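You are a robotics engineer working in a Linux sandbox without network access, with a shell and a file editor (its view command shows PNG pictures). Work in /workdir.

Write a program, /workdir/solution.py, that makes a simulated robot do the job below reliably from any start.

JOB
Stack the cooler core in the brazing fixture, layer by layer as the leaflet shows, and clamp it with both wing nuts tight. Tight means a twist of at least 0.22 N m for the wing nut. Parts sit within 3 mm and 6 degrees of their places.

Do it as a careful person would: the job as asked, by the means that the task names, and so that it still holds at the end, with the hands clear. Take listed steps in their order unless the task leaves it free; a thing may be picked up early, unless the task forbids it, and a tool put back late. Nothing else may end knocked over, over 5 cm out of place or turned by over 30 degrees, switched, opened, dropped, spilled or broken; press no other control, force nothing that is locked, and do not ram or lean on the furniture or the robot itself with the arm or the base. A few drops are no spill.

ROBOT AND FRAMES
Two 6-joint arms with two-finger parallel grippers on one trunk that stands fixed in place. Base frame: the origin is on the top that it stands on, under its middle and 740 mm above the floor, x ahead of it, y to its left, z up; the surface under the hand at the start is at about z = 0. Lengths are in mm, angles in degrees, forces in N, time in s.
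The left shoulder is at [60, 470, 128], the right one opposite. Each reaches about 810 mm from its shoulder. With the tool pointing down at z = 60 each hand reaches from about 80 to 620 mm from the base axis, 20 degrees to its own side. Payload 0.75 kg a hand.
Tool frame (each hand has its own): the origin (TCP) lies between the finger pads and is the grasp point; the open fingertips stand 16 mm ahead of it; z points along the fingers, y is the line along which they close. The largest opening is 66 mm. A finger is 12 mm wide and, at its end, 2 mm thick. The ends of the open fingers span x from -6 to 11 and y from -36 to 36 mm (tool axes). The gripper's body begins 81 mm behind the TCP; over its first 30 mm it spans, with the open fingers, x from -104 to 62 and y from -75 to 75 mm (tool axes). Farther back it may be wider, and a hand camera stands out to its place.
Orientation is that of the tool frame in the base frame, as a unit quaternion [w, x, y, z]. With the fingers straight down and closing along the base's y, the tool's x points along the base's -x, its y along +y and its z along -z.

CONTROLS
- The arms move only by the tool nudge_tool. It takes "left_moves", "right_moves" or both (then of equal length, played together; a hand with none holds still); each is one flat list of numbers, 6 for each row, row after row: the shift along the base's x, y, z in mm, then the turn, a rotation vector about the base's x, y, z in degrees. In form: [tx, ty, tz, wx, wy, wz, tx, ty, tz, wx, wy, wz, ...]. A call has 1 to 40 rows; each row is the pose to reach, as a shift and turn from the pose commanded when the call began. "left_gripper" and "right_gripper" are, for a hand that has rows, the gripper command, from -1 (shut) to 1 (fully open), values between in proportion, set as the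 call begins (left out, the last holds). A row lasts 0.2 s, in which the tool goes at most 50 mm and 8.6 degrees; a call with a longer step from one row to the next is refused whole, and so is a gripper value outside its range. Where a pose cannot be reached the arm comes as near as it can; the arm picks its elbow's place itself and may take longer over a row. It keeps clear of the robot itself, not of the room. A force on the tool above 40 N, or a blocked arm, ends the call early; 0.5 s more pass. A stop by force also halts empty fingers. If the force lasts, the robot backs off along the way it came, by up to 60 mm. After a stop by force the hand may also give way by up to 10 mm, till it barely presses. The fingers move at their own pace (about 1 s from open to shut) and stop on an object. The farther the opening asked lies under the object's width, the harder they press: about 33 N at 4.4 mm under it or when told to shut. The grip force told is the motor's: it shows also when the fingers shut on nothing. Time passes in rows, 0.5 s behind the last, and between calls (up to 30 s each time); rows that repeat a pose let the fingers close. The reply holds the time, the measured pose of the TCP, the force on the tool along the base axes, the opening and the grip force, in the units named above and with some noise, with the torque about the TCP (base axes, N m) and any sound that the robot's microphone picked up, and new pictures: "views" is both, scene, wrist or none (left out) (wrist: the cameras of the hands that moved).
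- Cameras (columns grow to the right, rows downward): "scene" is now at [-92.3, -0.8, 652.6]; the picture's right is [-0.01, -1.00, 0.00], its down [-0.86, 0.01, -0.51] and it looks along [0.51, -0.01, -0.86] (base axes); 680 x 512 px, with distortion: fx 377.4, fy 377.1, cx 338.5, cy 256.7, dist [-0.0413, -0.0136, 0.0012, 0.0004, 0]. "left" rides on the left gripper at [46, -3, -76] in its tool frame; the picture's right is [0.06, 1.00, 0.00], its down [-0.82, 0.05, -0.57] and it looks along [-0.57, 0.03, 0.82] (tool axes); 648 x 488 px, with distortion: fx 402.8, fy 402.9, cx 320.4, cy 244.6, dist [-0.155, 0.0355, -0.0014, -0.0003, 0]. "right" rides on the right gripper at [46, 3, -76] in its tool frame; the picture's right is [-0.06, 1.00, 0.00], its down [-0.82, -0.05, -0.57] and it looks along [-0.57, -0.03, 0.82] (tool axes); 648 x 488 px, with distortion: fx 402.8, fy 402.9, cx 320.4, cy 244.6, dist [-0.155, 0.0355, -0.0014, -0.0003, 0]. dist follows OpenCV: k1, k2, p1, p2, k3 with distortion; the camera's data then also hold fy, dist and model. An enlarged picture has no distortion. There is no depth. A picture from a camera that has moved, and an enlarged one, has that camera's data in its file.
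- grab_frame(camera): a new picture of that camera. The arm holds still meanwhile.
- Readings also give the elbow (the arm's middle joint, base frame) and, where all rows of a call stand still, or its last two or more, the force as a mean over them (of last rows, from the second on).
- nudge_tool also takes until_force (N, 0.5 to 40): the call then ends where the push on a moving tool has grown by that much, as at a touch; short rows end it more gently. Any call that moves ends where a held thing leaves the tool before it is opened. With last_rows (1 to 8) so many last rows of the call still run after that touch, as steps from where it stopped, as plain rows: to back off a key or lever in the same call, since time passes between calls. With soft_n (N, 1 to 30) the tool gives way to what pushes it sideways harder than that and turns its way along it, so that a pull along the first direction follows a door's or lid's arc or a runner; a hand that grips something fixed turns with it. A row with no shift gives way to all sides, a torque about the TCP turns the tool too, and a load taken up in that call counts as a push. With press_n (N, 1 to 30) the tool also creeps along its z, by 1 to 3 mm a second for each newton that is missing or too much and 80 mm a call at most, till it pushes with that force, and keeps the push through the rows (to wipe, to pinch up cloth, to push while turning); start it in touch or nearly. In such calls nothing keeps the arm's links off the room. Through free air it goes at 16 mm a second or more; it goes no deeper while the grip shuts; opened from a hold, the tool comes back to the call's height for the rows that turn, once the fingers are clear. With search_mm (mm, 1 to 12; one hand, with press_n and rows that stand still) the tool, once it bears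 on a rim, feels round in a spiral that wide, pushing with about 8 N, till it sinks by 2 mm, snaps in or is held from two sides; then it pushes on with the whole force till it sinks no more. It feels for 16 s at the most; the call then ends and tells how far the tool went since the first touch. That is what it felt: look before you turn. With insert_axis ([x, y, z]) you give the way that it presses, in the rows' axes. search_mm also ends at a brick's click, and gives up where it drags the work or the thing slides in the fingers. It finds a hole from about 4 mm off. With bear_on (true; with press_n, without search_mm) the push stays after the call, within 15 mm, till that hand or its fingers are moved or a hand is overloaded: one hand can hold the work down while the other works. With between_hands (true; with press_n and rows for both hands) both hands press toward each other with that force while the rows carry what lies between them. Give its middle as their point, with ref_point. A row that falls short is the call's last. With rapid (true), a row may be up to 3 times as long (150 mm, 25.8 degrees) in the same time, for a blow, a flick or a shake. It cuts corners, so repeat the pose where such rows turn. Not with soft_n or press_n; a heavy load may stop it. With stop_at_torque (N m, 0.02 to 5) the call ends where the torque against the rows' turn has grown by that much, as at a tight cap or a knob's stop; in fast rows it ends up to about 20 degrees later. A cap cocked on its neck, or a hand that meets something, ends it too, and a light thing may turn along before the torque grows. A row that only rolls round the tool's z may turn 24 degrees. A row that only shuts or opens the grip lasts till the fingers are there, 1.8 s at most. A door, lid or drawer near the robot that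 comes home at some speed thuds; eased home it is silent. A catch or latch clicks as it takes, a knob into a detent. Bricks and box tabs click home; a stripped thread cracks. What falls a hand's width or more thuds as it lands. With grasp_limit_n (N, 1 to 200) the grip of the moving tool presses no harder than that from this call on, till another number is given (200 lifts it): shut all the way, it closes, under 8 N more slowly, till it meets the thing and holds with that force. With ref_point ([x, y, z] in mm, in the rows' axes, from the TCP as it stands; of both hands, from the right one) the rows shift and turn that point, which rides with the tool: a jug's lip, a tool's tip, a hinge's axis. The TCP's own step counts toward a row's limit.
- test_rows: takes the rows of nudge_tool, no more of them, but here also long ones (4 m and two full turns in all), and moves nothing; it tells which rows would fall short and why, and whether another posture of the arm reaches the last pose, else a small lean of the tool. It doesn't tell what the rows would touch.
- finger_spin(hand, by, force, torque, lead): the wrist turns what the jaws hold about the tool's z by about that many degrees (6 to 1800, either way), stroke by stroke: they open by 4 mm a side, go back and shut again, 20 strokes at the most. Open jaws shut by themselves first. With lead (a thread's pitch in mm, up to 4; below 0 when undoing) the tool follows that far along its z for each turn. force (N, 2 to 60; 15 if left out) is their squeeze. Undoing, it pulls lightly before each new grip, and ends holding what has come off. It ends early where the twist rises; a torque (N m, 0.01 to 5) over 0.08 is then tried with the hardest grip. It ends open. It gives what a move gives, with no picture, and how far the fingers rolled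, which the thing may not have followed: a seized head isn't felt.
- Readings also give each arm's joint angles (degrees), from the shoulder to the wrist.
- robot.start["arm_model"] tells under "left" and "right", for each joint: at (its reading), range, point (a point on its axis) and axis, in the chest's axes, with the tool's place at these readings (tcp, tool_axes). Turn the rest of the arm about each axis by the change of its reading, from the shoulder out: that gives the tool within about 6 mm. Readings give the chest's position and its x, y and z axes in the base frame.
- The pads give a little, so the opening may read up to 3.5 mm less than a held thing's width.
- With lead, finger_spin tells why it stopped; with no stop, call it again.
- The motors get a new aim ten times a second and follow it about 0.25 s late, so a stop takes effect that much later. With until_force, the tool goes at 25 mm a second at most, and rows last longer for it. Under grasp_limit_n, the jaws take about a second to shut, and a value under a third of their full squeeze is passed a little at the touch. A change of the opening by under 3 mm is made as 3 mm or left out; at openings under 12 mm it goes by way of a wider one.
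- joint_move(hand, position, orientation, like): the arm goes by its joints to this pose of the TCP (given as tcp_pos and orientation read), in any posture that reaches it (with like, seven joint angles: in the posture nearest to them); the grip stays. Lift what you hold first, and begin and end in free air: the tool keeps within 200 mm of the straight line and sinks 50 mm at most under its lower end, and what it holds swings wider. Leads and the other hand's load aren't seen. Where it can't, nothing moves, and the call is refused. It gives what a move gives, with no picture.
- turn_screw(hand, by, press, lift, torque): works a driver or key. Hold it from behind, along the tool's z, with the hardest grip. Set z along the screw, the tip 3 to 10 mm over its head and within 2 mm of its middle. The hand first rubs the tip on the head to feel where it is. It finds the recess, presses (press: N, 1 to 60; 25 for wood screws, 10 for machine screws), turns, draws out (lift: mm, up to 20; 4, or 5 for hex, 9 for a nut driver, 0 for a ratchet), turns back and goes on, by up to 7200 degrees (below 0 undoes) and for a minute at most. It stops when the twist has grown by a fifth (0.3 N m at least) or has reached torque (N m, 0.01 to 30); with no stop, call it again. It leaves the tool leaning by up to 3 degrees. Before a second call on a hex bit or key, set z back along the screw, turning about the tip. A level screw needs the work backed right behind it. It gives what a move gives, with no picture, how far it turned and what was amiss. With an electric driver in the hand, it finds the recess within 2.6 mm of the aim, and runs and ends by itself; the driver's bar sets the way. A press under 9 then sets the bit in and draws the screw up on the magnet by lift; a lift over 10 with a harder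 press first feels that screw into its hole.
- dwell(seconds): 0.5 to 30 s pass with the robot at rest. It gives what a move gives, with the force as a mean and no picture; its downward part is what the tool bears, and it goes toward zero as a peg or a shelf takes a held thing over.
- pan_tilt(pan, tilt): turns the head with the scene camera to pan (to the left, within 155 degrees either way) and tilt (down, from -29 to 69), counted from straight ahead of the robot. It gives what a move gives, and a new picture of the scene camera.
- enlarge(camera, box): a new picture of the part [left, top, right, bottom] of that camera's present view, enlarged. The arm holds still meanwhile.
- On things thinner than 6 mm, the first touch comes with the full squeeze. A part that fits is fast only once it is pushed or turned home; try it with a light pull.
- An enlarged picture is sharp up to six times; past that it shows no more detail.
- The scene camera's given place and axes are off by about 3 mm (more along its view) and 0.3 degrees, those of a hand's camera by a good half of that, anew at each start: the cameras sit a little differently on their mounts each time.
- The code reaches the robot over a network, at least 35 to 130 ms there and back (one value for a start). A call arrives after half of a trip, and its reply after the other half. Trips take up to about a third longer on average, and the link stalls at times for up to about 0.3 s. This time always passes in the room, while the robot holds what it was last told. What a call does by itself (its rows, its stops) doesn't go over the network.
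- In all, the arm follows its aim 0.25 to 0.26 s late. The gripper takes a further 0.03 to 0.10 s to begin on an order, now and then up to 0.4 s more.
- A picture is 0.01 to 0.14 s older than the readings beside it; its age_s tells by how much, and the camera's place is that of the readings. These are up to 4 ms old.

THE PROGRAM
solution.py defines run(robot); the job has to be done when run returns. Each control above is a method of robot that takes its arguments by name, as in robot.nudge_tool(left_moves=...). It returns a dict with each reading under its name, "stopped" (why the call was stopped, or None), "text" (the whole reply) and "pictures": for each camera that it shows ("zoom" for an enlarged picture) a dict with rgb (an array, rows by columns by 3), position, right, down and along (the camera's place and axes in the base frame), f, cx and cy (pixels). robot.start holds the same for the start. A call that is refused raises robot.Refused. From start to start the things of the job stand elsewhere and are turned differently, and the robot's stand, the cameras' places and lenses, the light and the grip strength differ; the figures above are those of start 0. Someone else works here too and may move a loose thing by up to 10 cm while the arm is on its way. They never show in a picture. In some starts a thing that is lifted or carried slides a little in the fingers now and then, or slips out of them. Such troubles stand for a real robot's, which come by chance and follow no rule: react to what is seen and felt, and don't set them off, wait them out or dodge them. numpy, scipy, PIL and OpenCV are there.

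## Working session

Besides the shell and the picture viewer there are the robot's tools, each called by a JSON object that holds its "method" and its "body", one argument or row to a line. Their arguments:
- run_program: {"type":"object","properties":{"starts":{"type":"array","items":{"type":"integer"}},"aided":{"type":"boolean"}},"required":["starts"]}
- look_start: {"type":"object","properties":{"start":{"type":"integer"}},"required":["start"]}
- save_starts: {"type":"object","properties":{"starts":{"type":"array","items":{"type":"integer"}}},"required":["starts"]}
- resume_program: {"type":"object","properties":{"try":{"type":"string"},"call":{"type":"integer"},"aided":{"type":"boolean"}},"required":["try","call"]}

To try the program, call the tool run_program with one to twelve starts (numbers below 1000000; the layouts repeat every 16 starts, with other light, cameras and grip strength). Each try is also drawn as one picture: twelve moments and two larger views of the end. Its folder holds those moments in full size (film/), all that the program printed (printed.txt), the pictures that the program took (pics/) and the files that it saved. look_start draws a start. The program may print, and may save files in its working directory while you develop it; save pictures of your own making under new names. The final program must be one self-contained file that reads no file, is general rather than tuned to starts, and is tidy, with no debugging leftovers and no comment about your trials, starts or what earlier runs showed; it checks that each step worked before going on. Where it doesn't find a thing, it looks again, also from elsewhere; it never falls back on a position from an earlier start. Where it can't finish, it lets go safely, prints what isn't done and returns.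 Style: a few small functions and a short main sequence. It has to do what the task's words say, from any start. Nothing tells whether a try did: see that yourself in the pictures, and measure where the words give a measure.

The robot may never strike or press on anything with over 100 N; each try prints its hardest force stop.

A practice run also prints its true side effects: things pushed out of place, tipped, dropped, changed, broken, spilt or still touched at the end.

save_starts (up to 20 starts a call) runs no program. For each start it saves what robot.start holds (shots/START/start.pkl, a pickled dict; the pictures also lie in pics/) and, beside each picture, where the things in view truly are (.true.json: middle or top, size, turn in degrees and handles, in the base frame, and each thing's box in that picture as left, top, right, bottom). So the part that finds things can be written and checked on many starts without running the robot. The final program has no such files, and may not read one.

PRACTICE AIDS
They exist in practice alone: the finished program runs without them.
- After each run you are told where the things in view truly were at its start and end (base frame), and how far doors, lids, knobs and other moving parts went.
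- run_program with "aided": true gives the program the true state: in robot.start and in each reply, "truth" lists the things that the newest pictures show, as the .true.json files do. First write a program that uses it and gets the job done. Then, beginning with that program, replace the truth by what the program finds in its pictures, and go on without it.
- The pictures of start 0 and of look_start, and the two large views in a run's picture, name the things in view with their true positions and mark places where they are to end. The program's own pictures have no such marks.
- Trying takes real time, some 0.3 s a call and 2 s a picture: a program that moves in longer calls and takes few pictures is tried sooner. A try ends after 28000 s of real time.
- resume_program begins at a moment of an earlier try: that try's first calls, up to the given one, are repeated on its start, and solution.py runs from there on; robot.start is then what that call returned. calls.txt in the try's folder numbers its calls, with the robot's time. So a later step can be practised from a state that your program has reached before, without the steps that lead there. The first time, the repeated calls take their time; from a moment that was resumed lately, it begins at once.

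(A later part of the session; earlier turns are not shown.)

{"method": "run_program", "body": {
  "starts": [276,277,278,279,280,281,282,283,284,285,286,287]
}}

```text
start 276: the program ran to its end; ended at 1895 s after 924 calls; force stops 0; side effects: none; picture: runs/057_start276/film.png
truly, at the start (base frame, mm): thick side plate middle [395.0, -172.0, 15.0], turned -94.0 degrees; short bar middle [371.0, -355.0, 5.0], turned -47.0 degrees; short bar middle [320.0, -293.0, 5.0], turned -81.0 degrees; wide fin middle [224.0, 379.0, 5.0], turned -101.0 degrees; thin parting sheet middle [311.0, -165.0, 13.0], turned -94.0 degrees; long bar middle [607.0, 332.0, 5.0], turned -151.0 degrees; long bar middle [410.0, 204.0, 5.0], turned -2.0 degrees; narrow fin middle [406.0, 346.0, 5.0], turned 91.0 degrees; thin parting sheet middle [226.0, -159.0, 13.0], turned -94.0 degrees; short bar middle [477.0, 335.0, 5.0], turned 47.0 degrees; short bar middle [119.0, -6.0, 5.0], turned -58.0 degrees; wide fin middle [152.0, 233.0, 5.0], turned -177.0 degrees; thick side plate middle [141.0, -152.0, 15.0], turned -94.0 degrees; graphite block middle [390.0, 79.0, 5.0], turned -111.0 degrees; pressure bar middle [490.0, 39.0, 5.0], turned -87.0 degrees; wing nut middle [460.0, -324.0, 10.0], turned -68.0 degrees
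truly, at the end (base frame, mm): thick side plate middle [260.0, 69.0, 52.0], turned 90.0 degrees; short bar middle [261.0, 145.0, 45.0], turned 90.0 degrees; wide fin middle [260.0, 69.0, 22.0], turned -91.0 degrees; thin parting sheet middle [259.0, 70.0, 39.0], turned 90.0 degrees; long bar middle [238.0, 71.0, 33.0], turned -90.0 degrees; thin parting sheet middle [259.0, 69.0, 28.0], turned 90.0 degrees; short bar middle [260.0, 145.0, 22.0], turned 90.0 degrees; wide fin middle [261.0, 69.0, 45.0], turned 90.0 degrees; thick side plate middle [260.0, 69.0, 14.0], turned 90.0 degrees; graphite block middle [261.0, 69.0, 60.0], turned 90.0 degrees; pressure bar middle [260.0, 70.0, 70.0], turned 90.0 degrees; wing nut middle [260.0, 155.0, 85.0], turned -170.0 degrees; wing nut middle [260.0, -15.0, 85.0], turned 14.0 degrees; short threaded boss middle [245.0, 540.0, 12.0], turned 0.0 degrees; star knob middle [320.0, 540.0, 14.0], turned 0.0 degrees; foot plate middle [245.0, 622.0, 8.0], turned -90.0 degrees
The core is stacked and both wing nuts are tight.
calls 925 real 1855 s

start 277: the program ran to its end; ended at 2075 s after 1161 calls; force stops 0; side effects: none; picture: runs/057_start277/film.png
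truly, at the start (base frame, mm): thick side plate middle [564.0, -285.0, 15.0], turned -95.0 degrees; short bar middle [321.0, -383.0, 5.0], turned 76.0 degrees; short bar middle [79.0, -344.0, 5.0], turned -161.0 degrees; wide fin middle [311.0, 142.0, 5.0], turned -170.0 degrees; thin parting sheet middle [479.0, -278.0, 13.0], turned -95.0 degrees; long bar middle [572.0, 230.0, 5.0], turned -116.0 degrees; long bar middle [455.0, 229.0, 5.0], turned -106.0 degrees; narrow fin middle [380.0, 284.0, 5.0], turned -78.0 degrees; thin parting sheet middle [395.0, -270.0, 13.0], turned -95.0 degrees; short bar middle [106.0, 118.0, 5.0], turned 52.0 degrees; short bar middle [156.0, -85.0, 5.0], turned 54.0 degrees; wide fin middle [133.0, 301.0, 5.0], turned 18.0 degrees; thick side plate middle [310.0, -263.0, 15.0], turned -95.0 degrees; graphite block middle [389.0, -29.0, 5.0], turned -85.0 degrees; pressure bar middle [507.0, -60.0, 5.0], turned -97.0 degrees; wing nut middle [224.0, -350.0, 10.0], turned -117.0 degrees
truly, at the end (base frame, mm): thick side plate middle [260.0, -30.0, 52.0], turned -91.0 degrees; short bar middle [260.0, 45.0, 45.0], turned 90.0 degrees; wide fin middle [261.0, -31.0, 22.0], turned 90.0 degrees; thin parting sheet middle [261.0, -29.0, 39.0], turned 90.0 degrees; long bar middle [283.0, -31.0, 33.0], turned -90.0 degrees; long bar middle [238.0, -30.0, 33.0], turned 90.0 degrees; narrow fin middle [262.0, -31.0, 33.0], turned 90.0 degrees; thin parting sheet middle [260.0, -31.0, 28.0], turned 90.0 degrees; short bar middle [260.0, 46.0, 22.0], turned -90.0 degrees; wide fin middle [261.0, -30.0, 45.0], turned 90.0 degrees; thick side plate middle [261.0, -31.0, 14.0], turned 90.0 degrees; graphite block middle [261.0,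 -30.0, 60.0], turned 90.0 degrees; pressure bar middle [261.0, -30.0, 70.0], turned -90.0 degrees; wing nut middle [260.0, 55.0, 85.0], turned -113.0 degrees; wing nut middle [260.0, -115.0, 85.0], turned -172.0 degrees; foot plate middle [245.0, 522.0, 8.0], turned -90.0 degrees
Trouble: the short bar is not where it was.
Trouble: the right hand met something 24 mm too early.
The core is stacked and both wing nuts are tight.
calls 1162 real 2023 s

start 278: the program ran to its end; ended at 2440 s after 2650 calls; force stops 0; side effects: none; picture: runs/057_start278/film.png
truly, at the start (base frame, mm): thick side plate middle [510.0, -206.0, 15.0], turned -92.0 degrees; short bar middle [523.0, 34.0, 5.0], turned -99.0 degrees; short bar middle [458.0, 39.0, 5.0], turned -176.0 degrees; wide fin middle [310.0, 337.0, 5.0], turned -78.0 degrees; thin parting sheet middle [425.0, -203.0, 13.0], turned -92.0 degrees; long bar middle [460.0, 278.0, 5.0], turned -87.0 degrees; long bar middle [550.0, 178.0, 5.0], turned 85.0 degrees; narrow fin middle [397.0, 341.0, 5.0], turned -87.0 degrees; thin parting sheet middle [340.0, -200.0, 13.0], turned -92.0 degrees; short bar middle [163.0, 253.0, 5.0], turned 60.0 degrees; short bar middle [169.0, 68.0, 5.0], turned 9.0 degrees; wide fin middle [205.0, 420.0, 5.0], turned 72.0 degrees; thick side plate middle [255.0, -197.0, 15.0], turned -92.0 degrees; graphite block middle [417.0, 121.0, 5.0], turned 2.0 degrees; pressure bar middle [604.0, 197.0, 5.0], turned 92.0 degrees; wing nut middle [248.0, -330.0, 10.0], turned -178.0 degrees
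truly, at the end (base frame, mm): thick side plate middle [261.0, 70.0, 52.0], turned 90.0 degrees; short bar middle [261.0, 145.0, 45.0], turned -90.0 degrees; wide fin middle [261.0, 69.0, 22.0], turned 90.0 degrees; thin parting sheet middle [261.0, 69.0, 39.0], turned 90.0 degrees; long bar middle [283.0, 69.0, 33.0], turned 90.0 degrees; long bar middle [239.0, 70.0, 33.0], turned 90.0 degrees; narrow fin middle [261.0, 69.0, 33.0], turned 90.0 degrees; thin parting sheet middle [260.0, 70.0, 28.0], turned 90.0 degrees; short bar middle [261.0, 145.0, 22.0], turned -90.0 degrees; wide fin middle [260.0, 68.0, 45.0], turned 90.0 degrees; thick side plate middle [260.0, 69.0, 14.0], turned 90.0 degrees; graphite block middle [260.0, 69.0, 60.0], turned -91.0 degrees; pressure bar middle [260.0, 70.0, 70.0], turned -90.0 degrees; wing nut middle [260.0, -15.0, 85.0], turned 21.0 degrees; wing nut middle [260.0, 154.0, 85.0], turned -114.0 degrees; short threaded boss middle [245.0, 540.0, 12.0], turned 0.0 degrees
Trouble: the long bar slipped out of the left hand.
Trouble: the wide fin slipped out of the left hand.
Trouble: the wing nut slipped out of the right hand.
The core is stacked and both wing nuts are tight.
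calls 2651 real 2517 s

start 279: the program ran to its end; ended at 2039 s after 1006 calls; force stops 0; side effects: none; picture: runs/057_start279/film.png
truly, at the start (base frame, mm): thick side plate middle [436.0, -130.0, 15.0], turned -83.0 degrees; short bar middle [284.0, -291.0, 5.0], turned 142.0 degrees; short bar middle [323.0, -364.0, 5.0], turned -121.0 degrees; wide fin middle [322.0, 294.0, 5.0], turned -98.0 degrees; thin parting sheet middle [352.0, -139.0, 13.0], turned -83.0 degrees; long bar middle [529.0, 326.0, 5.0], turned 120.0 degrees; long bar middle [446.0, 318.0, 5.0], turned 92.0 degrees; narrow fin middle [400.0, 296.0, 5.0], turned -88.0 degrees; thin parting sheet middle [268.0, -149.0, 13.0], turned -83.0 degrees; short bar middle [429.0, -2.0, 5.0], turned 88.0 degrees; short bar middle [547.0, 211.0, 5.0], turned 2.0 degrees; wide fin middle [160.0, 264.0, 5.0], turned -3.0 degrees; thick side plate middle [183.0, -159.0, 15.0], turned -83.0 degrees; graphite block middle [377.0, 108.0, 5.0], turned -103.0 degrees; pressure bar middle [487.0, 91.0, 5.0], turned -89.0 degrees; wing nut middle [559.0, -355.0, 10.0], turned 47.0 degrees
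truly, at the end (base frame, mm): thick side plate middle [260.0, 70.0, 52.0], turned 90.0 degrees; short bar middle [261.0, 145.0, 45.0], turned -90.0 degrees; wide fin middle [260.0, 69.0, 22.0], turned 90.0 degrees; thin parting sheet middle [260.0, 70.0, 39.0], turned 90.0 degrees; long bar middle [238.0, 70.0, 33.0], turned -90.0 degrees; long bar middle [283.0, 68.0, 33.0], turned -90.0 degrees; narrow fin middle [262.0, 70.0, 33.0], turned 90.0 degrees; thin parting sheet middle [260.0, 71.0, 28.0], turned 90.0 degrees; short bar middle [260.0, 145.0, 22.0], turned 90.0 degrees; wide fin middle [260.0, 69.0, 45.0], turned -90.0 degrees; thick side plate middle [260.0, 70.0, 14.0], turned 90.0 degrees; graphite block middle [261.0, 70.0, 60.0], turned 90.0 degrees; pressure bar middle [260.0, 71.0, 70.0], turned 90.0 degrees; wing nut middle [260.0, 155.0, 85.0], turned -109.0 degrees; wing nut middle [260.0, -15.0, 85.0], turned 76.0 degrees; short threaded boss middle [245.0, 540.0, 12.0], turned 0.0 degrees
Trouble: the left hand met something 28 mm too early.
The core is stacked and both wing nuts are tight.
calls 1007 real 1858 s

start 280: the program ran to its end; ended at 1951 s after 961 calls; force stops 0; side effects: none; picture: runs/057_start280/film.png
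truly, at the start (base frame, mm): thick side plate middle [487.0, -229.0, 15.0], turned -92.0 degrees; short bar middle [482.0, -388.0, 5.0], turned -148.0 degrees; short bar middle [434.0, -110.0, 5.0], turned 81.0 degrees; wide fin middle [315.0, 281.0, 5.0], turned -73.0 degrees; thin parting sheet middle [402.0, -226.0, 13.0], turned -92.0 degrees; long bar middle [556.0, 219.0, 5.0], turned 117.0 degrees; long bar middle [457.0, 337.0, 5.0], turned 82.0 degrees; narrow fin middle [407.0, 281.0, 5.0], turned -91.0 degrees; thin parting sheet middle [317.0, -224.0, 13.0], turned -92.0 degrees; short bar middle [441.0, 161.0, 5.0], turned -134.0 degrees; short bar middle [272.0, 179.0, 5.0], turned -108.0 degrees; wide fin middle [184.0, 280.0, 5.0], turned 83.0 degrees; thick side plate middle [232.0, -221.0, 15.0], turned -92.0 degrees; graphite block middle [380.0, 39.0, 5.0], turned -104.0 degrees; pressure bar middle [549.0, -18.0, 5.0], turned -122.0 degrees; wing nut middle [224.0, -364.0, 10.0], turned -129.0 degrees
truly, at the end (base frame, mm): thick side plate middle [260.0, 20.0, 52.0], turned 90.0 degrees; wide fin middle [260.0, 19.0, 45.0], turned 90.0 degrees; thin parting sheet middle [260.0, 20.0, 39.0], turned 90.0 degrees; long bar middle [238.0, 20.0, 33.0], turned -90.0 degrees; long bar middle [283.0, 22.0, 33.0], turned -90.0 degrees; narrow fin middle [261.0, 19.0, 33.0], turned 90.0 degrees; thin parting sheet middle [260.0, 20.0, 28.0], turned 90.0 degrees; short bar middle [262.0, 95.0, 22.0], turned 90.0 degrees; short bar middle [261.0, 95.0, 45.0], turned -90.0 degrees; wide fin middle [261.0, 18.0, 22.0], turned -90.0 degrees; thick side plate middle [260.0, 19.0, 14.0], turned 90.0 degrees; graphite block middle [259.0, 20.0,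 60.0], turned 90.0 degrees; pressure bar middle [259.0, 20.0, 70.0], turned -90.0 degrees; wing nut middle [260.0, 104.0, 85.0], turned 72.0 degrees; wing nut middle [260.0, -65.0, 85.0], turned -111.0 degrees; short threaded boss middle [245.0, 490.0, 12.0], turned 0.0 degrees
Trouble: the left hand met something 7 mm too early.
The core is stacked and both wing nuts are tight.
calls 962 real 1866 s

start 281: the program ran to its end; ended at 2081 s after 985 calls; force stops 0; side effects: none; picture: runs/057_start281/film.png
truly, at the start (base frame, mm): thick side plate middle [502.0, -165.0, 15.0], turned -90.0 degrees; short bar middle [370.0, -323.0, 5.0], turned -151.0 degrees; short bar middle [112.0, -254.0, 5.0], turned 74.0 degrees; wide fin middle [294.0, 353.0, 5.0], turned -100.0 degrees; thin parting sheet middle [417.0, -165.0, 13.0], turned -90.0 degrees; long bar middle [531.0, 308.0, 5.0], turned 85.0 degrees; long bar middle [411.0, 198.0, 5.0], turned 179.0 degrees; narrow fin middle [407.0, 337.0, 5.0], turned -80.0 degrees; thin parting sheet middle [332.0, -165.0, 13.0], turned -90.0 degrees; short bar middle [396.0, -53.0, 5.0], turned 151.0 degrees; short bar middle [141.0, 202.0, 5.0], turned -82.0 degrees; wide fin middle [66.0, 301.0, 5.0], turned -68.0 degrees; thick side plate middle [247.0, -165.0, 15.0], turned -90.0 degrees; graphite block middle [406.0, 91.0, 5.0], turned -98.0 degrees; pressure bar middle [540.0, 60.0, 5.0], turned 72.0 degrees; wing nut middle [305.0, -392.0, 10.0], turned -2.0 degrees
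truly, at the end (base frame, mm): thick side plate middle [260.0, 71.0, 52.0], turned 90.0 degrees; wide fin middle [261.0, 69.0, 22.0], turned 90.0 degrees; thin parting sheet middle [260.0, 70.0, 39.0], turned 90.0 degrees; long bar middle [238.0, 71.0, 33.0], turned -90.0 degrees; long bar middle [283.0, 71.0, 33.0], turned 90.0 degrees; narrow fin middle [262.0, 70.0, 33.0], turned 90.0 degrees; thin parting sheet middle [261.0, 71.0, 28.0], turned 90.0 degrees; short bar middle [261.0, 146.0, 45.0], turned 90.0 degrees; short bar middle [261.0, 146.0, 22.0], turned -90.0 degrees; wide fin middle [261.0, 69.0, 45.0], turned -90.0 degrees; thick side plate middle [260.0, 69.0, 14.0], turned 90.0 degrees; graphite block middle [261.0, 70.0, 60.0], turned 90.0 degrees; pressure bar middle [260.0, 69.0, 70.0], turned 90.0 degrees; wing nut middle [260.0, 155.0, 85.0], turned -108.0 degrees; wing nut middle [260.0, -15.0, 85.0], turned 12.0 degrees; short threaded boss middle [245.0, 540.0, 12.0], turned 0.0 degrees
Trouble: the wide fin is not where it was.
Trouble: the left hand met something 25 mm too early.
The core is stacked and both wing nuts are tight.
calls 986 real 1957 s

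start 282: the program ran to its end; ended at 2661 s after 1314 calls; force stops 0; side effects: none; picture: runs/057_start282/film.png
truly, at the start (base frame, mm): thick side plate middle [391.0, -152.0, 15.0], turned -92.0 degrees; short bar middle [155.0, -358.0, 5.0], turned 15.0 degrees; short bar middle [399.0, -284.0, 5.0], turned -165.0 degrees; wide fin middle [316.0, 278.0, 5.0], turned -104.0 degrees; thin parting sheet middle [306.0, -149.0, 13.0], turned -92.0 degrees; long bar middle [541.0, 395.0, 5.0], turned -69.0 degrees; long bar middle [457.0, 334.0, 5.0], turned -99.0 degrees; narrow fin middle [400.0, 299.0, 5.0], turned -87.0 degrees; thin parting sheet middle [221.0, -145.0, 13.0], turned -92.0 degrees; short bar middle [122.0, 61.0, 5.0], turned -168.0 degrees; short bar middle [335.0, 51.0, 5.0], turned 172.0 degrees; wide fin middle [116.0, 239.0, 5.0], turned 90.0 degrees; thick side plate middle [136.0, -142.0, 15.0], turned -92.0 degrees; graphite block middle [468.0, 72.0, 5.0], turned -98.0 degrees; pressure bar middle [573.0, 118.0, 5.0], turned -107.0 degrees; wing nut middle [474.0, -243.0, 10.0], turned 26.0 degrees
truly, at the end (base frame, mm): thick side plate middle [260.0, 69.0, 14.0], turned 90.0 degrees; short bar middle [262.0, 143.0, 47.0], turned -90.0 degrees; wide fin middle [260.0, 68.0, 48.0], turned 90.0 degrees; thin parting sheet middle [260.0, 69.0, 53.0], turned -90.0 degrees; long bar middle [237.0, 71.0, 33.0], turned 90.0 degrees; narrow fin middle [260.0, 69.0, 33.0], turned 90.0 degrees; thin parting sheet middle [259.0, 70.0, 27.0], turned 90.0 degrees; short bar middle [261.0, 145.0, 21.0], turned 90.0 degrees; wide fin middle [261.0, 69.0, 21.0], turned -90.0 degrees; thick side plate middle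 [260.0, 69.0, 40.0], turned 90.0 degrees; graphite block middle [259.0, 69.0, 59.0], turned 90.0 degrees; pressure bar middle [260.0, 70.0, 69.0], turned -90.0 degrees; wing nut middle [260.0, 155.0, 84.0], turned -17.0 degrees; wing nut middle [260.0, -15.0, 84.0], turned 149.0 degrees; short threaded boss middle [245.0, 540.0, 12.0], turned 0.0 degrees; star knob middle [320.0, 540.0, 14.0], turned 0.0 degrees
Trouble: the thin sheet slipped out of the right hand.
Trouble: the thin sheet slipped out of the right hand.
Trouble: the jaws closed to 0 mm on the thin sheet.
Trouble: the right arm does not reach [259.  72. 128.].
Trouble: the short bar does not lie in its place.
Trouble: the right arm does not reach [263.  50. 120.].
Trouble: the right hand met something 8 mm too early.
Trouble: the thick plate slipped out of the right hand.
The core is stacked and both wing nuts are tight.
calls 1315 real 2538 s

start 283: the program ran to its end; ended at 1960 s after 933 calls; force stops 0; side effects: none; picture: runs/057_start283/film.png
truly, at the start (base frame, mm): thick side plate middle [354.0, -220.0, 15.0], turned -86.0 degrees; short bar middle [359.0, -371.0, 5.0], turned 180.0 degrees; short bar middle [559.0, -326.0, 5.0], turned -86.0 degrees; wide fin middle [285.0, 252.0, 5.0], turned -87.0 degrees; thin parting sheet middle [269.0, -225.0, 13.0], turned -86.0 degrees; long bar middle [562.0, 333.0, 5.0], turned 157.0 degrees; long bar middle [538.0, 132.0, 5.0], turned 113.0 degrees; narrow fin middle [374.0, 231.0, 5.0], turned -94.0 degrees; thin parting sheet middle [184.0, -231.0, 13.0], turned -86.0 degrees; short bar middle [200.0, 191.0, 5.0], turned 147.0 degrees; short bar middle [300.0, -7.0, 5.0], turned 144.0 degrees; wide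 fin middle [56.0, 289.0, 5.0], turned 174.0 degrees; thick side plate middle [99.0, -237.0, 15.0], turned -86.0 degrees; graphite block middle [373.0, 20.0, 5.0], turned -90.0 degrees; pressure bar middle [444.0, 94.0, 5.0], turned -83.0 degrees; wing nut middle [193.0, -382.0, 10.0], turned 163.0 degrees
truly, at the end (base frame, mm): thick side plate middle [209.0, 20.0, 52.0], turned 90.0 degrees; short bar middle [210.0, 95.0, 45.0], turned 90.0 degrees; wide fin middle [210.0, 19.0, 22.0], turned 90.0 degrees; thin parting sheet middle [210.0, 19.0, 39.0], turned 90.0 degrees; long bar middle [233.0, 21.0, 33.0], turned 90.0 degrees; long bar middle [187.0, 21.0, 33.0], turned -90.0 degrees; narrow fin middle [211.0, 19.0, 33.0], turned 90.0 degrees; thin parting sheet middle [210.0, 21.0, 28.0], turned 90.0 degrees; short bar middle [210.0, 95.0, 22.0], turned -90.0 degrees; wide fin middle [210.0, 19.0, 45.0], turned 90.0 degrees; thick side plate middle [210.0, 19.0, 14.0], turned 90.0 degrees; graphite block middle [210.0, 20.0, 60.0], turned 90.0 degrees; pressure bar middle [209.0, 20.0, 70.0], turned 90.0 degrees; wing nut middle [210.0, 105.0, 85.0], turned 67.0 degrees; wing nut middle [210.0, -65.0, 85.0], turned 7.0 degrees; star knob middle [270.0, 490.0, 14.0], turned 0.0 degrees
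The core is stacked and both wing nuts are tight.
calls 934 real 1789 s

start 284: the program ran to its end; ended at 2182 s after 1074 calls; force stops 0; side effects: none; picture: runs/057_start284/film.png
truly, at the start (base frame, mm): thick side plate middle [491.0, -172.0, 15.0], turned -91.0 degrees; short bar middle [175.0, -158.0, 5.0], turned -7.0 degrees; short bar middle [126.0, 37.0, 5.0], turned 29.0 degrees; wide fin middle [318.0, 317.0, 5.0], turned 86.0 degrees; thin parting sheet middle [406.0, -170.0, 13.0], turned -91.0 degrees; long bar middle [509.0, 402.0, 5.0], turned 130.0 degrees; long bar middle [450.0, 218.0, 5.0], turned -85.0 degrees; narrow fin middle [397.0, 250.0, 5.0], turned -89.0 degrees; thin parting sheet middle [321.0, -168.0, 13.0], turned -91.0 degrees; short bar middle [570.0, 261.0, 5.0], turned -158.0 degrees; short bar middle [538.0, 133.0, 5.0], turned -120.0 degrees; wide fin middle [135.0, 275.0, 5.0], turned 80.0 degrees; thick side plate middle [236.0, -165.0, 15.0], turned -91.0 degrees; graphite block middle [463.0, 28.0, 5.0], turned 89.0 degrees; pressure bar middle [586.0, -17.0, 5.0], turned 102.0 degrees; wing nut middle [320.0, -303.0, 10.0], turned 37.0 degrees
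truly, at the end (base frame, mm): thick side plate middle [260.0, 71.0, 52.0], turned 90.0 degrees; short bar middle [261.0, 146.0, 22.0], turned -90.0 degrees; wide fin middle [261.0, 70.0, 45.0], turned 90.0 degrees; thin parting sheet middle [261.0, 71.0, 39.0], turned 90.0 degrees; long bar middle [238.0, 70.0, 33.0], turned -90.0 degrees; thin parting sheet middle [261.0, 70.0, 28.0], turned 90.0 degrees; short bar middle [261.0, 145.0, 45.0], turned -90.0 degrees; wide fin middle [261.0, 69.0, 22.0], turned -90.0 degrees; thick side plate middle [261.0, 70.0, 14.0], turned 90.0 degrees; graphite block middle [261.0, 70.0, 60.0], turned -90.0 degrees; pressure bar middle [261.0, 71.0, 70.0], turned -90.0 degrees; wing nut middle [260.0, 155.0, 85.0], turned -172.0 degrees; wing nut middle [260.0, -15.0, 85.0], turned 23.0 degrees; short threaded boss middle [245.0, 540.0, 12.0], turned 0.0 degrees; star knob middle [320.0, 540.0, 14.0], turned 0.0 degrees; foot plate middle [245.0, 622.0, 8.0], turned -90.0 degrees
Trouble: the wide fin slipped out of the left hand.
Trouble: the wide fin slipped out of the left hand.
Trouble: a wing nut is stuck above the pressure bar.
The core is stacked and both wing nuts are tight.
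calls 1075 real 2104 s

start 285: the program ran to its end; ended at 2206 s after 1144 calls; force stops 0; side effects: none; picture: runs/057_start285/film.png
truly, at the start (base frame, mm): thick side plate middle [491.0, -207.0, 15.0], turned -84.0 degrees; short bar middle [556.0, -165.0, 5.0], turned -180.0 degrees; short bar middle [47.0, -151.0, 5.0], turned 20.0 degrees; wide fin middle [351.0, 287.0, 5.0], turned -80.0 degrees; thin parting sheet middle [406.0, -217.0, 13.0], turned -84.0 degrees; long bar middle [501.0, -38.0, 5.0], turned 42.0 degrees; long bar middle [163.0, 214.0, 5.0], turned 0.0 degrees; narrow fin middle [458.0, 313.0, 5.0], turned 89.0 degrees; thin parting sheet middle [322.0, -226.0, 13.0], turned -84.0 degrees; short bar middle [183.0, 115.0, 5.0], turned 9.0 degrees; short bar middle [220.0, 261.0, 5.0], turned 103.0 degrees; wide fin middle [150.0, 351.0, 5.0], turned 4.0 degrees; thick side plate middle [237.0, -236.0, 15.0], turned -84.0 degrees; graphite block middle [375.0, -15.0, 5.0], turned -85.0 degrees; pressure bar middle [434.0, 174.0, 5.0], turned 177.0 degrees; wing nut middle [374.0, -386.0, 10.0], turned -146.0 degrees
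truly, at the end (base frame, mm): thick side plate middle [260.0, 71.0, 52.0], turned 90.0 degrees; short bar middle [260.0, 145.0, 45.0], turned -90.0 degrees; wide fin middle [259.0, 69.0, 22.0], turned 90.0 degrees; thin parting sheet middle [260.0, 70.0, 39.0], turned 90.0 degrees; long bar middle [238.0, 72.0, 33.0], turned 90.0 degrees; long bar middle [283.0, 72.0, 33.0], turned -90.0 degrees; narrow fin middle [261.0, 71.0, 33.0], turned -90.0 degrees; short bar middle [259.0, 146.0, 22.0], turned -90.0 degrees; wide fin middle [259.0, 69.0, 45.0], turned -90.0 degrees; thick side plate middle [261.0, 70.0, 14.0], turned 90.0 degrees; graphite block middle [260.0, 70.0, 60.0], turned 89.0 degrees; pressure bar middle [260.0, 71.0, 70.0], turned -90.0 degrees; wing nut middle [260.0, -15.0, 85.0], turned 72.0 degrees; wing nut middle [260.0, 155.0, 85.0], turned -110.0 degrees; short threaded boss middle [245.0, 540.0, 12.0], turned 0.0 degrees; star knob middle [320.0, 540.0, 14.0], turned 0.0 degrees
Trouble: the short bar is not where it was.
The core is stacked and both wing nuts are tight.
calls 1145 real 2076 s

start 286: the program ran to its end; ended at 2267 s after 1093 calls; force stops 0; side effects: none; picture: runs/057_start286/film.png
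truly, at the start (base frame, mm): thick side plate middle [396.0, -228.0, 15.0], turned -93.0 degrees; short bar middle [328.0, -391.0, 5.0], turned -34.0 degrees; short bar middle [483.0, -202.0, 5.0], turned 57.0 degrees; wide fin middle [332.0, 305.0, 5.0], turned -90.0 degrees; thin parting sheet middle [311.0, -223.0, 13.0], turned -93.0 degrees; long bar middle [573.0, 386.0, 5.0], turned -137.0 degrees; long bar middle [547.0, 96.0, 5.0], turned 101.0 degrees; narrow fin middle [415.0, 333.0, 5.0], turned -78.0 degrees; thin parting sheet middle [226.0, -219.0, 13.0], turned -93.0 degrees; short bar middle [352.0, 175.0, 5.0], turned -111.0 degrees; short bar middle [431.0, 143.0, 5.0], turned -81.0 degrees; wide fin middle [197.0, 330.0, 5.0], turned -2.0 degrees; thick side plate middle [141.0, -214.0, 15.0], turned -93.0 degrees; graphite block middle [388.0, 31.0, 5.0], turned 89.0 degrees; pressure bar middle [494.0, 82.0, 5.0], turned -88.0 degrees; wing nut middle [467.0, -306.0, 10.0], turned -64.0 degrees
truly, at the end (base frame, mm): thick side plate middle [260.0, 70.0, 52.0], turned 90.0 degrees; wide fin middle [261.0, 69.0, 22.0], turned 90.0 degrees; thin parting sheet middle [260.0, 69.0, 39.0], turned 90.0 degrees; long bar middle [283.0, 68.0, 33.0], turned 90.0 degrees; long bar middle [238.0, 69.0, 33.0], turned -90.0 degrees; narrow fin middle [262.0, 69.0, 33.0], turned 90.0 degrees; thin parting sheet middle [260.0, 69.0, 28.0], turned 90.0 degrees; short bar middle [261.0, 145.0, 22.0], turned -90.0 degrees; short bar middle [261.0, 144.0, 45.0], turned -90.0 degrees; wide fin middle [261.0, 69.0, 45.0], turned -90.0 degrees; thick side plate middle [260.0, 70.0, 14.0], turned 90.0 degrees; graphite block middle [261.0, 70.0, 60.0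], turned -90.0 degrees; pressure bar middle [261.0, 69.0, 70.0], turned -90.0 degrees; wing nut middle [260.0, -15.0, 85.0], turned -99.0 degrees; wing nut middle [260.0, 155.0, 85.0], turned 66.0 degrees; short threaded boss middle [245.0, 540.0, 12.0], turned 0.0 degrees
Trouble: the short bar is not where it was.
Trouble: the wing nut does not sit on its stud.
Trouble: the wing nut does not show between the fingers.
The core is stacked and both wing nuts are tight.
calls 1094 real 2156 s

start 287: the program ran to its end; ended at 2123 s after 1033 calls; force stops 0; side effects: none; picture: runs/057_start287/film.png
truly, at the start (base frame, mm): thick side plate middle [519.0, -190.0, 15.0], turned -94.0 degrees; short bar middle [361.0, -51.0, 5.0], turned 115.0 degrees; short bar middle [281.0, -290.0, 5.0], turned 108.0 degrees; wide fin middle [315.0, 344.0, 5.0], turned -82.0 degrees; thin parting sheet middle [434.0, -184.0, 13.0], turned -94.0 degrees; long bar middle [571.0, 311.0, 5.0], turned -79.0 degrees; long bar middle [505.0, 340.0, 5.0], turned 83.0 degrees; narrow fin middle [415.0, 262.0, 5.0], turned -88.0 degrees; thin parting sheet middle [349.0, -179.0, 13.0], turned -94.0 degrees; short bar middle [502.0, -13.0, 5.0], turned -110.0 degrees; short bar middle [429.0, -60.0, 5.0], turned 58.0 degrees; wide fin middle [128.0, 288.0, 5.0], turned 70.0 degrees; thick side plate middle [264.0, -173.0, 15.0], turned -94.0 degrees; graphite block middle [423.0, 62.0, 5.0], turned -91.0 degrees; pressure bar middle [587.0, 100.0, 5.0], turned -96.0 degrees; wing nut middle [479.0, -307.0, 10.0], turned 94.0 degrees
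truly, at the end (base frame, mm): thick side plate middle [260.0, 70.0, 52.0], turned 90.0 degrees; short bar middle [260.0, 145.0, 22.0], turned 90.0 degrees; wide fin middle [261.0, 69.0, 45.0], turned 90.0 degrees; thin parting sheet middle [260.0, 70.0, 39.0], turned 90.0 degrees; long bar middle [239.0, 69.0, 33.0], turned 90.0 degrees; long bar middle [283.0, 69.0, 33.0], turned -90.0 degrees; narrow fin middle [262.0, 69.0, 33.0], turned -90.0 degrees; thin parting sheet middle [260.0, 70.0, 28.0], turned 90.0 degrees; short bar middle [261.0, 144.0, 45.0], turned -90.0 degrees; wide fin middle [261.0, 69.0, 22.0], turned -90.0 degrees; thick side plate middle [260.0, 69.0, 14.0], turned 90.0 degrees; graphite block middle [260.0, 70.0, 60.0], turned 90.0 degrees; pressure bar middle [260.0, 69.0, 70.0], turned -90.0 degrees; wing nut middle [260.0, 154.0, 85.0], turned -115.0 degrees; wing nut middle [260.0, -15.0, 85.0], turned 71.0 degrees; short threaded boss middle [245.0, 540.0, 12.0], turned 0.0 degrees
Trouble: the narrow fin is not where it was.
Trouble: the long bar slipped out of the left hand.
Trouble: the jaws closed to 0 mm on the pressure bar.
The core is stacked and both wing nuts are tight.
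calls 1034 real 2011 s
```

```bash
cd /workdir; grep -n -E "==|TROUBLE|take|took|tracked|survey|hunt|top |FIXTURE" runs/057_start282/trace.txt | grep -v take_bear | cut -c1-170 | sed -n 1,140p
```

```text
15:survey @13 t16 missing []
31:  top 17.0
35:  top 13.6
39:  top 13.8
43:  top 15.6
44:== thick plate @80 t166
45: take right thick plate [ 394.8 -155.4   12. ] yaw 87 hold [ 0.   0.  -4.1] lean 5 cost 0.4  to [265.1  68.   20.4] @80 t166
49:  top 16.5
52: took gap 53.3 force 27.2 @88 t182
60:== short bar @115 t234
61: take right short bar [ 402.4 -287.3    0. ] yaw 15 hold [-3.   0.   1.5] lean 0 cost 0.1  to [264.6  -6.5  20.9] @129 t234
65:  top 10.5
68: took gap 53.0 force 25.0 @136 t249
77:== wide fin @162 t296
78: take left wide fin [121.1 237.9   0. ] yaw 90 hold [0.  0.  1.5] lean 0 cost 0.0  to [265.1  73.6  20.9] @162 t296
82:  top 10.0
85: took gap 53.3 force 10.4 @172 t315
92:== short bar @197 t366
93: take left short bar [127.2  60.1   0. ] yaw 12 hold [-3.   0.   1.9] lean 5 cost 0.3  to [265.6 142.2  20.9] @203 t366
97:  top 9.6
100: took gap 53.0 force 24.8 @213 t388
113:== thin sheet @238 t434
114: take right thin sheet [ 224.6 -147.7   12. ] yaw 87 hold [ 0.   0.  -6.6] lean 5 cost 0.4  to [265.1  68.   37.9] @238 t434
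118:  top 13.4
121: took gap 53.3 force 10.3 @247 t451
123:TROUBLE @248 t453 Trouble: the thin sheet slipped out of the right hand.
124:  hunt thin sheet [ 232.4 -148.8    0.7] ypr [-92.6   0.    0. ] @257 t467
125:  hunt thin sheet [ 225.4 -145.8   12.7] ypr [-93.   0.   0.] @264 t486
127:  tracked thin sheet [ 225.5 -146.3   12.1] ypr [-92.8   0.    0. ] @264 t486
128:survey @275 t510 missing []
129:== thin sheet @275 t510
130: take right thin sheet [ 225.5 -146.3   11.3] yaw -93 hold [ 0.   0.  -6.6] lean 5 cost 0.9  to [265.1  68.   37.9] @275 t510
134:  top 13.5
137: took gap 53.3 force 10.6 @283 t528
152:== long bar @325 t597
153: take left long bar [464.7 331.7   0. ] yaw 81 hold [0.  0.  4.5] lean 0 cost 0.0  to [286.6  67.9  32.4] @325 t597
157:  top 9.4
160: took gap 8.8 force 27.8 @333 t612
169:== narrow fin @363 t666
170: take left narrow fin [407.1 297.    0. ] yaw 92 hold [0. 0. 3.] lean 0 cost 0.0  to [257.6  68.1  32.4] @363 t666
174:  top 10.0
177: took gap 32.0 force 11.3 @372 t683
183:== long bar @393 t726
189: take left long bar [548.9 392.2   0. ] yaw 111 hold [0.  0.  4.5] lean 0 cost 0.0  to [243.9  68.1  32.4] @403 t754
193:  top 9.4
196: took gap 8.8 force 28.8 @413 t776
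211:== thin sheet @447 t835
212: take right thin sheet [ 309.6 -151.7   12. ] yaw 87 hold [ 0.   0.  -6.6] lean 5 cost 0.4  to [265.1  68.   49.4] @447 t835
216:  top 13.4
219: took gap 53.3 force 10.1 @457 t854
221:TROUBLE @462 t866 Trouble: the thin sheet slipped out of the right hand.
222:  hunt thin sheet [385.8  33.8   1.6] ypr [84.2  0.1 -1.4] @471 t881
223:  hunt thin sheet [386.7  34.3   0.7] ypr [84.1  0.   0. ] @478 t902
225:  tracked thin sheet [386.5  34.1   0.3] ypr [84. -0. -0.] @478 t902
226:survey @489 t926 missing []
227:== thin sheet @489 t926
228: take left thin sheet [386.5  34.1  -0.5] yaw 84 hold [-20.    0.   -1.6] lean 5 cost 5.0  to [265.1  68.   49.4] @489 t926
232:  top 0.5
235:TROUBLE @501 t956 Trouble: the jaws closed to 0 mm on the thin sheet.
236:  hunt thin sheet [401.2  33.2   0.8] ypr [89.7  0.   0. ] @510 t973
237:  hunt thin sheet [401.3  33.3   0.7] ypr [89.6  0.   0. ] @517 t993
239:  tracked thin sheet [401.4  33.3   0.6] ypr [89.2  0.  -0. ] @517 t993
240:survey @528 t1017 missing []
241:== thin sheet @528 t1017
242: take right thin sheet [401.4  33.3  -0.2] yaw -91 hold [60.   0.  -1.1] lean 10 cost 23.5  to [ 310.  -151.1   12. ] @528 t1017
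246:  top 1.3
249: took gap 53.3 force 10.5 @539 t1047
252: take right thin sheet [ 310.2 -152.1   12. ] yaw -93 hold [ 0.   0.  -6.6] lean 5 cost 0.9  to [265.1  68.   49.4] @551 t1072
258:  top 14.3
261: took gap 53.3 force 10.7 @562 t1088
263:TROUBLE @569 t1104 Trouble: the right arm does not reach [259.  72. 128.].
266:survey @591 t1138 missing []
267:== thin sheet @591 t1138
268: take right thin sheet [ 143.2 -136.3   12. ] yaw 98 hold [10.   0.  -6.6] lean 5 cost 0.9  to [265.1  68.   49.4] @591 t1138
272:  top 15.3
275: took gap 53.8 force 11.0 @599 t1157
284:== short bar @629 t1213
285: take left short bar [340.9  48.7   0. ] yaw 172 hold [-3.   0.   1.5] lean 0 cost 0.1  to [264.6  -6.5  43.9] @629 t1213
289:  top 9.4
292: took gap 53.0 force 24.5 @638 t1234
301:== wide fin @666 t1290
302: take left wide fin [323.1 276.    0. ] yaw 76 hold [0.  0.  1.5] lean 0 cost 0.0  to [265.2  73.6  43.9] @666 t1290
306:  top 10.0
309: took gap 53.3 force 9.9 @674 t1304
316:== short bar @701 t1356
317: take right short bar [ 156.9 -358.8    0. ] yaw 14 hold [ 0.  18.   2.8] lean 15 cost 9.8  to [160.   0.   0.] @718 t1356
321:  top 9.7
324: took gap 9.1 force 24.3 @729 t1385
327: take left short bar [159.9   0.    0. ] yaw 0 hold [-3.   0.   1.9] lean 5 cost 0.3  to [265.6 142.2  43.9] @741 t1410
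331:  top 9.6
334: took gap 53.0 force 24.6 @753 t1438
347:TROUBLE @785 t1494 Trouble: the short bar does not lie in its place.
348:  hunt short bar [270.1 142.8  44.9] ypr [-89.8   0.    0. ] @788 t1496
349:  hunt short bar [267.7 141.7  48.1] ypr [-89.8   1.2   0.8] @795 t1514
351:  tracked short bar [267.6 141.3  47.9] ypr [-89.9   1.2   0.8] @795 t1514
352:survey @806 t1538 missing []
353:== short bar @806 t1538
355:== thick plate @809 t1538
356: take right thick plate [ 306.7 -152.2   12. ] yaw 92 hold [20.   0.  -4.5] lean 0 cost 2.9  to [265.1  68.   58.4] @809 t1538
362:  top 11.6
365: took gap 52.5 force 28.0 @819 t1559
367:TROUBLE @826 t1575 Trouble: the right arm does not reach [263.  50. 120.].
370:survey @847 t1608 missing []
371:== thick plate @847 t1608
372: take right thick plate [ 305.9 -150.6   12. ] yaw 96 hold [10.   0.  -4.1] lean 5 cost 0.9  to [265.1  68.   58.4] @847 t1608
378:  top 12.3
379:TROUBLE @857 t1628 Trouble: the right hand met something 8 mm too early.
380:survey @871 t1642 missing []
381:== thick plate @871 t1642
382: take right thick plate [ 305.9 -150.6   12. ] yaw -84 hold [-10.    0.   -3.6] lean 10 cost 1.7  to [265.1  68.   58.4] @871 t1642
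388:  top 17.8
391: took gap 52.8 force 28.2 @883 t1665
400:TROUBLE @903 t1701 Trouble: the thick plate slipped out of the right hand.
401:  hunt thick plate [266.3  73.4  52.4] ypr [90.  0.  0.] @911 t1716
402:  hunt thick plate [265.8  68.   52.8] ypr [-90.6  -0.3  -0.1] @918 t1736
404:  tracked thick plate [265.7  67.4  51.7] ypr [-90.6  -0.3  -0.1] @918 t1736
405:survey @929 t1760 missing []
406:== thick plate @929 t1760
408:== graphite block @932 t1760
409: take left graphite block [473.6  68.5   0. ] yaw 82 hold [0.  0.  1.5] lean 0 cost 0.0  to [265.1  68.   58.9] @932 t1760
413:  top 9.7
416: took gap 53.6 force 24.9 @940 t1780
428:== pressure bar @967 t1829
429: take left pressure bar [580.3 114.4   0. ] yaw -107 hold [0.  0.  4.7] lean 11 cost 15.3 SLIDE to [438.9 255.8   0. ] @967 t1829
433:  top 9.3
436: took gap 28.3 force 28.2 @979 t1864
437: take left pressure bar [441.2 253.    0. ] yaw -108 hold [0.  0.  1.5] lean 0 cost 0.0  to [265.1  68.   68.9] @984 t1872
441:  top 9.8
444: took gap 27.8 force 28.3 @991 t1883
458:== nut @1025 t1934
459: take right wing nut [ 406.1 -441.2    0. ] yaw 66 hold [0. 0. 4.] lean 0 cost 0.0  to [264.6 -16.7  93.3] @1025 t1934
463:  top 20.2
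466: took gap 37.2 force 10.6 @1032 t1949
477:== nut @1061 t1993
478: take right wing nut [ 478.1 -247.1    0. ] yaw 116 hold [0. 0. 4.] lean 0 cost 4.0  to [160.   0.   0.] @1061 t1993
482:  top 20.4
485: took gap 39.0 force 10.6 @1069 t2013
488: take left wing nut [159.9   1.5   0. ] yaw -0 hold [0. 0. 4.] lean 0 cost 0.0  to [265.7 152.8  93.3] @1081 t2040
492:  top 19.8
495: took gap 39.0 force 10.5 @1093 t2068
```

```bash
cd /workdir; sed -n '252,283p;356,400p' runs/057_start282/trace.txt | cut -c1-150; cat dev/m.py | head -20
```

```text
 take right thin sheet [ 310.2 -152.1   12. ] yaw -93 hold [ 0.   0.  -6.6] lean 5 cost 0.9  to [265.1  68.   49.4] @551 t1072
  fit 97 @553 take_bearings q 0.51/195 s 0.42 x [ 0.1 -0.1  0.   0.  -0.  -0. ]
  lower z35 [ 0.4  0.7 -0.9  0.4 -0.  -0.1] @554
  fit 98 @555 look_at/hand thin sheet q 0.56/142 s 0.50 x [11.  -0.6  0.7 -0.  -0.1  2. ]
  lower z36 [ 0.1  0.1  0.1  0.2 -0.2 -0. ] @556
  fit 99 @557 look_at/hand thin sheet q 0.65/135 s 0.58 x [-0.3  0.   0.1 -0.  -0.  -3.4]
  top 14.3
  lower z6 [ 1.2  1.2  6.2  0.6 -0.6 -0.2] @560
  trim z12 [ 0.5  0.1  0.3  0.3 -0.4 -0. ] @561
 took gap 53.3 force 10.7 @562 t1088
  fit 100 @569 check_grip/hand thin sheet q 1.00/139 s 0.99 x [-11.2  -0.1  -1.6   0.1  -7.4  -0.1]
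TROUBLE @569 t1104 Trouble: the right arm does not reach [259.  72. 128.].
  lower z42 [ 0.7  0.4  2.   0.2 -0.1  0. ] @573
  lower z12 [-1.  -0.4  0.3  0.1  0.1  0.1] @575
survey @591 t1138 missing []
== thin sheet @591 t1138
 take right thin sheet [ 143.2 -136.3   12. ] yaw 98 hold [10.   0.  -6.6] lean 5 cost 0.9  to [265.1  68.   49.4] @591 t1138
  fit 101 @594 take_bearings q 0.96/196 s 0.93 x [ 0.2  0.1 -0.  -0.   0.  -0. ]
  lower z35 [ 0.9  2.9  1.7  0.2  0.  -0.2] @595
  fit 102 @596 look_at/hand thin sheet q 1.00/130 s 0.99 x [ 1.   1.1  1.8 -0.  -0.  -0.1]
  top 15.3
  lower z7 [-0.3  0.   1.6 -0.   0.1 -0. ] @598
  trim z9 [-0.3  0.   0.  -0.   0.1 -0. ] @598
 took gap 53.8 force 11.0 @599 t1157
  fit 103 @606 check_grip/hand thin sheet q 1.00/144 s 0.99 x [ 0.3 -0.3  0.  -0.2 -0.6  0.3]
  trim z100 [ 0.2  0.6 -0.6  0.2 -0.5 -0. ] @611
  fit 104 @612 check_grip/hand thin sheet q 0.99/142 s 0.97 x [-0.1 -0.  -0.  -0.  -0.  -0. ]
  fit 105 @613 check_aim/head thin sheet q 0.75/155 s 0.63 x [-0.6  0.3  0.8 -0.3  0.4 -0.2]
  trim z100 [-0.5 -0.6 -0.1  0.1 -0.  -0. ] @617
  lower z40 [-0.  -0.3 -0.6 -0.  -0.   0.3] @619
  fit 106 @629 stack_part/head thin sheet q 0.75/218 s 0.67 x [ 0.5  0.3  2.7 -0.5 -0.5  0. ]
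  fit 107 @629 stack_part/head thin sheet q 1.00/218 s 1.00 x [ 0.3 -0.2  1.5  4.3 -0.4  0. ]
 take right thick plate [ 306.7 -152.2   12. ] yaw 92 hold [20.   0.  -4.5] lean 0 cost 2.9  to [265.1  68.   58.4] @809 t1538
  fit 128 @812 take_bearings q 0.84/389 s 0.82 x [ 0.1 -0.   0.1  0.   0.   0. ]
  lower z38 [-0.   0.9 -0.8 -0.1  0.1  0.1] @813
  fit 129 @814 look_at/hand thick plate q 0.69/109 s 0.61 x [-8.9 -1.9 -4.6  0.   0.1 -3.1]
  lower z33 [-1.6  0.1  1.1  0.  -0.   0.2] @815
  fit 130 @816 look_at/hand thick plate q 0.68/119 s 0.59 x [ 0.1 -0.5 -0.9  0.   0.   0.1]
  top 11.6
  lower z2 [-0.6 -0.6 -1.2 -0.1  0.1 -0.1] @818
  trim z2 [-0.6 -0.6 -1.2 -0.1  0.1 -0.1] @818
 took gap 52.5 force 28.0 @819 t1559
  fit 131 @826 check_grip/hand thick plate q 0.88/144 s 0.51 x [ 6.9 -0.4  2.  -0.   6.9 -1.5]
TROUBLE @826 t1575 Trouble: the right arm does not reach [263.  50. 120.].
  lower z36 [-0.5 -0.8 -0.6 -0.2  0.  -0.2] @830
  lower z6 [-0.3 -0.2 -1.8 -0.1  0.2 -0.2] @831
survey @847 t1608 missing []
== thick plate @847 t1608
 take right thick plate [ 305.9 -150.6   12. ] yaw 96 hold [10.   0.  -4.1] lean 5 cost 0.9  to [265.1  68.   58.4] @847 t1608
  fit 132 @850 take_bearings q 0.84/497 s 0.84 x [-0.1  0.1  0.  -0.   0.   0. ]
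  lower z38 [0.7 2.3 0.2 0.1 0.  0. ] @851
  fit 133 @852 look_at/hand thick plate q 0.68/115 s 0.60 x [-8.9 -1.9 -4.5  0.   0.1 -3. ]
  lower z33 [-0.8  1.2 -0.1  0.2 -0.1  0.1] @853
  fit 134 @854 look_at/hand thick plate q 0.70/125 s 0.68 x [-0.7  0.4 -0.1 -0.   0.  -3.5]
  top 12.3
TROUBLE @857 t1628 Trouble: the right hand met something 8 mm too early.
survey @871 t1642 missing []
== thick plate @871 t1642
 take right thick plate [ 305.9 -150.6   12. ] yaw -84 hold [-10.    0.   -3.6] lean 10 cost 1.7  to [265.1  68.   58.4] @871 t1642
  fit 135 @874 take_bearings q 0.94/31 s 0.83 x [ 0.1 -0.   0.   0.   0.  -0. ]
  lower z38 [-0.9 -0.1 -0.4 -0.   0.1  0. ] @875
  fit 136 @876 look_at/hand thick plate q 0.69/138 s 0.64 x [ 5.1  5.6  1.6  0.  -0.1 -5.9]
  lower z40 [-1.6  0.9 -0.5 -0.1  0.1  0.2] @877
  fit 137 @878 look_at/hand thick plate q 0.68/136 s 0.61 x [ 0.8  0.4 -1.6 -0.  -0.  -0.8]
  top 17.8
  lower z9 [ 0.3  1.9  1.9  0.4 -0.3 -0.1] @881
  trim z11 [-0.2  0.4  0.5 -0.1 -0.4 -0.1] @882
 took gap 52.8 force 28.2 @883 t1665
  fit 138 @890 check_grip/hand thick plate q 1.00/142 s 0.98 x [-5.7 -0.2 -5.2  0.3 -7.5 -0. ]
  trim z108 [ 0.2 -0.2 -0.8 -0.2  0.  -0. ] @893
  fit 139 @894 check_grip/hand thick plate q 1.00/142 s 0.98 x [-1.1 -0.1  0.2  0.1 -0.4 -0.1]
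  fit 140 @895 check_aim/head thick plate q 0.73/194 s 0.64 x [ 1.1 -0.6  0.8 -0.   0.  -0. ]
  trim z107 [ 0.4  0.1 -0.4  0.2  0.3 -0.1] @899
  lower z70 [-0.2  0.2 -4.2  0.   0.2  0.1] @901
  lower z68 [-0.9 -0.3 -5.2 -0.1  0.   0. ] @902
  @903 nudge_tool stopped: stopped in row 1 (right hand): the held thing left the tool; the commanded pose is now the measured one stopped in row 1 (r
TROUBLE @903 t1701 Trouble: the thick plate slipped out of the right hand.
import sys,glob
from u import *
d=sorted(glob.glob('/workdir/runs/%s*'%sys.argv[1]))[0]
ims=[]
for a in sys.argv[2:]:
    if a[0]=='p':
        f=glob.glob(d+'/pics/%03d_*.png'%int(a[1:]))[0]; im=cv2.imread(f); ims.append(cv2.resize(np.clip(255*(im/255)**.7,0,255).astype(np.uint8),(648,488)))
    else: ims.append(cv2.imread(d+'/fit%03d.jpg'%int(a)))
mont(ims,min(len(ims),2 if len(ims)<5 else 3),rgb=False,scale=1 if len(ims)<5 else .75)
```

```bash
cd /workdir/dev; python3 m.py 057_start282 97 99 100 102 130 137
```

```text
(no output)
```

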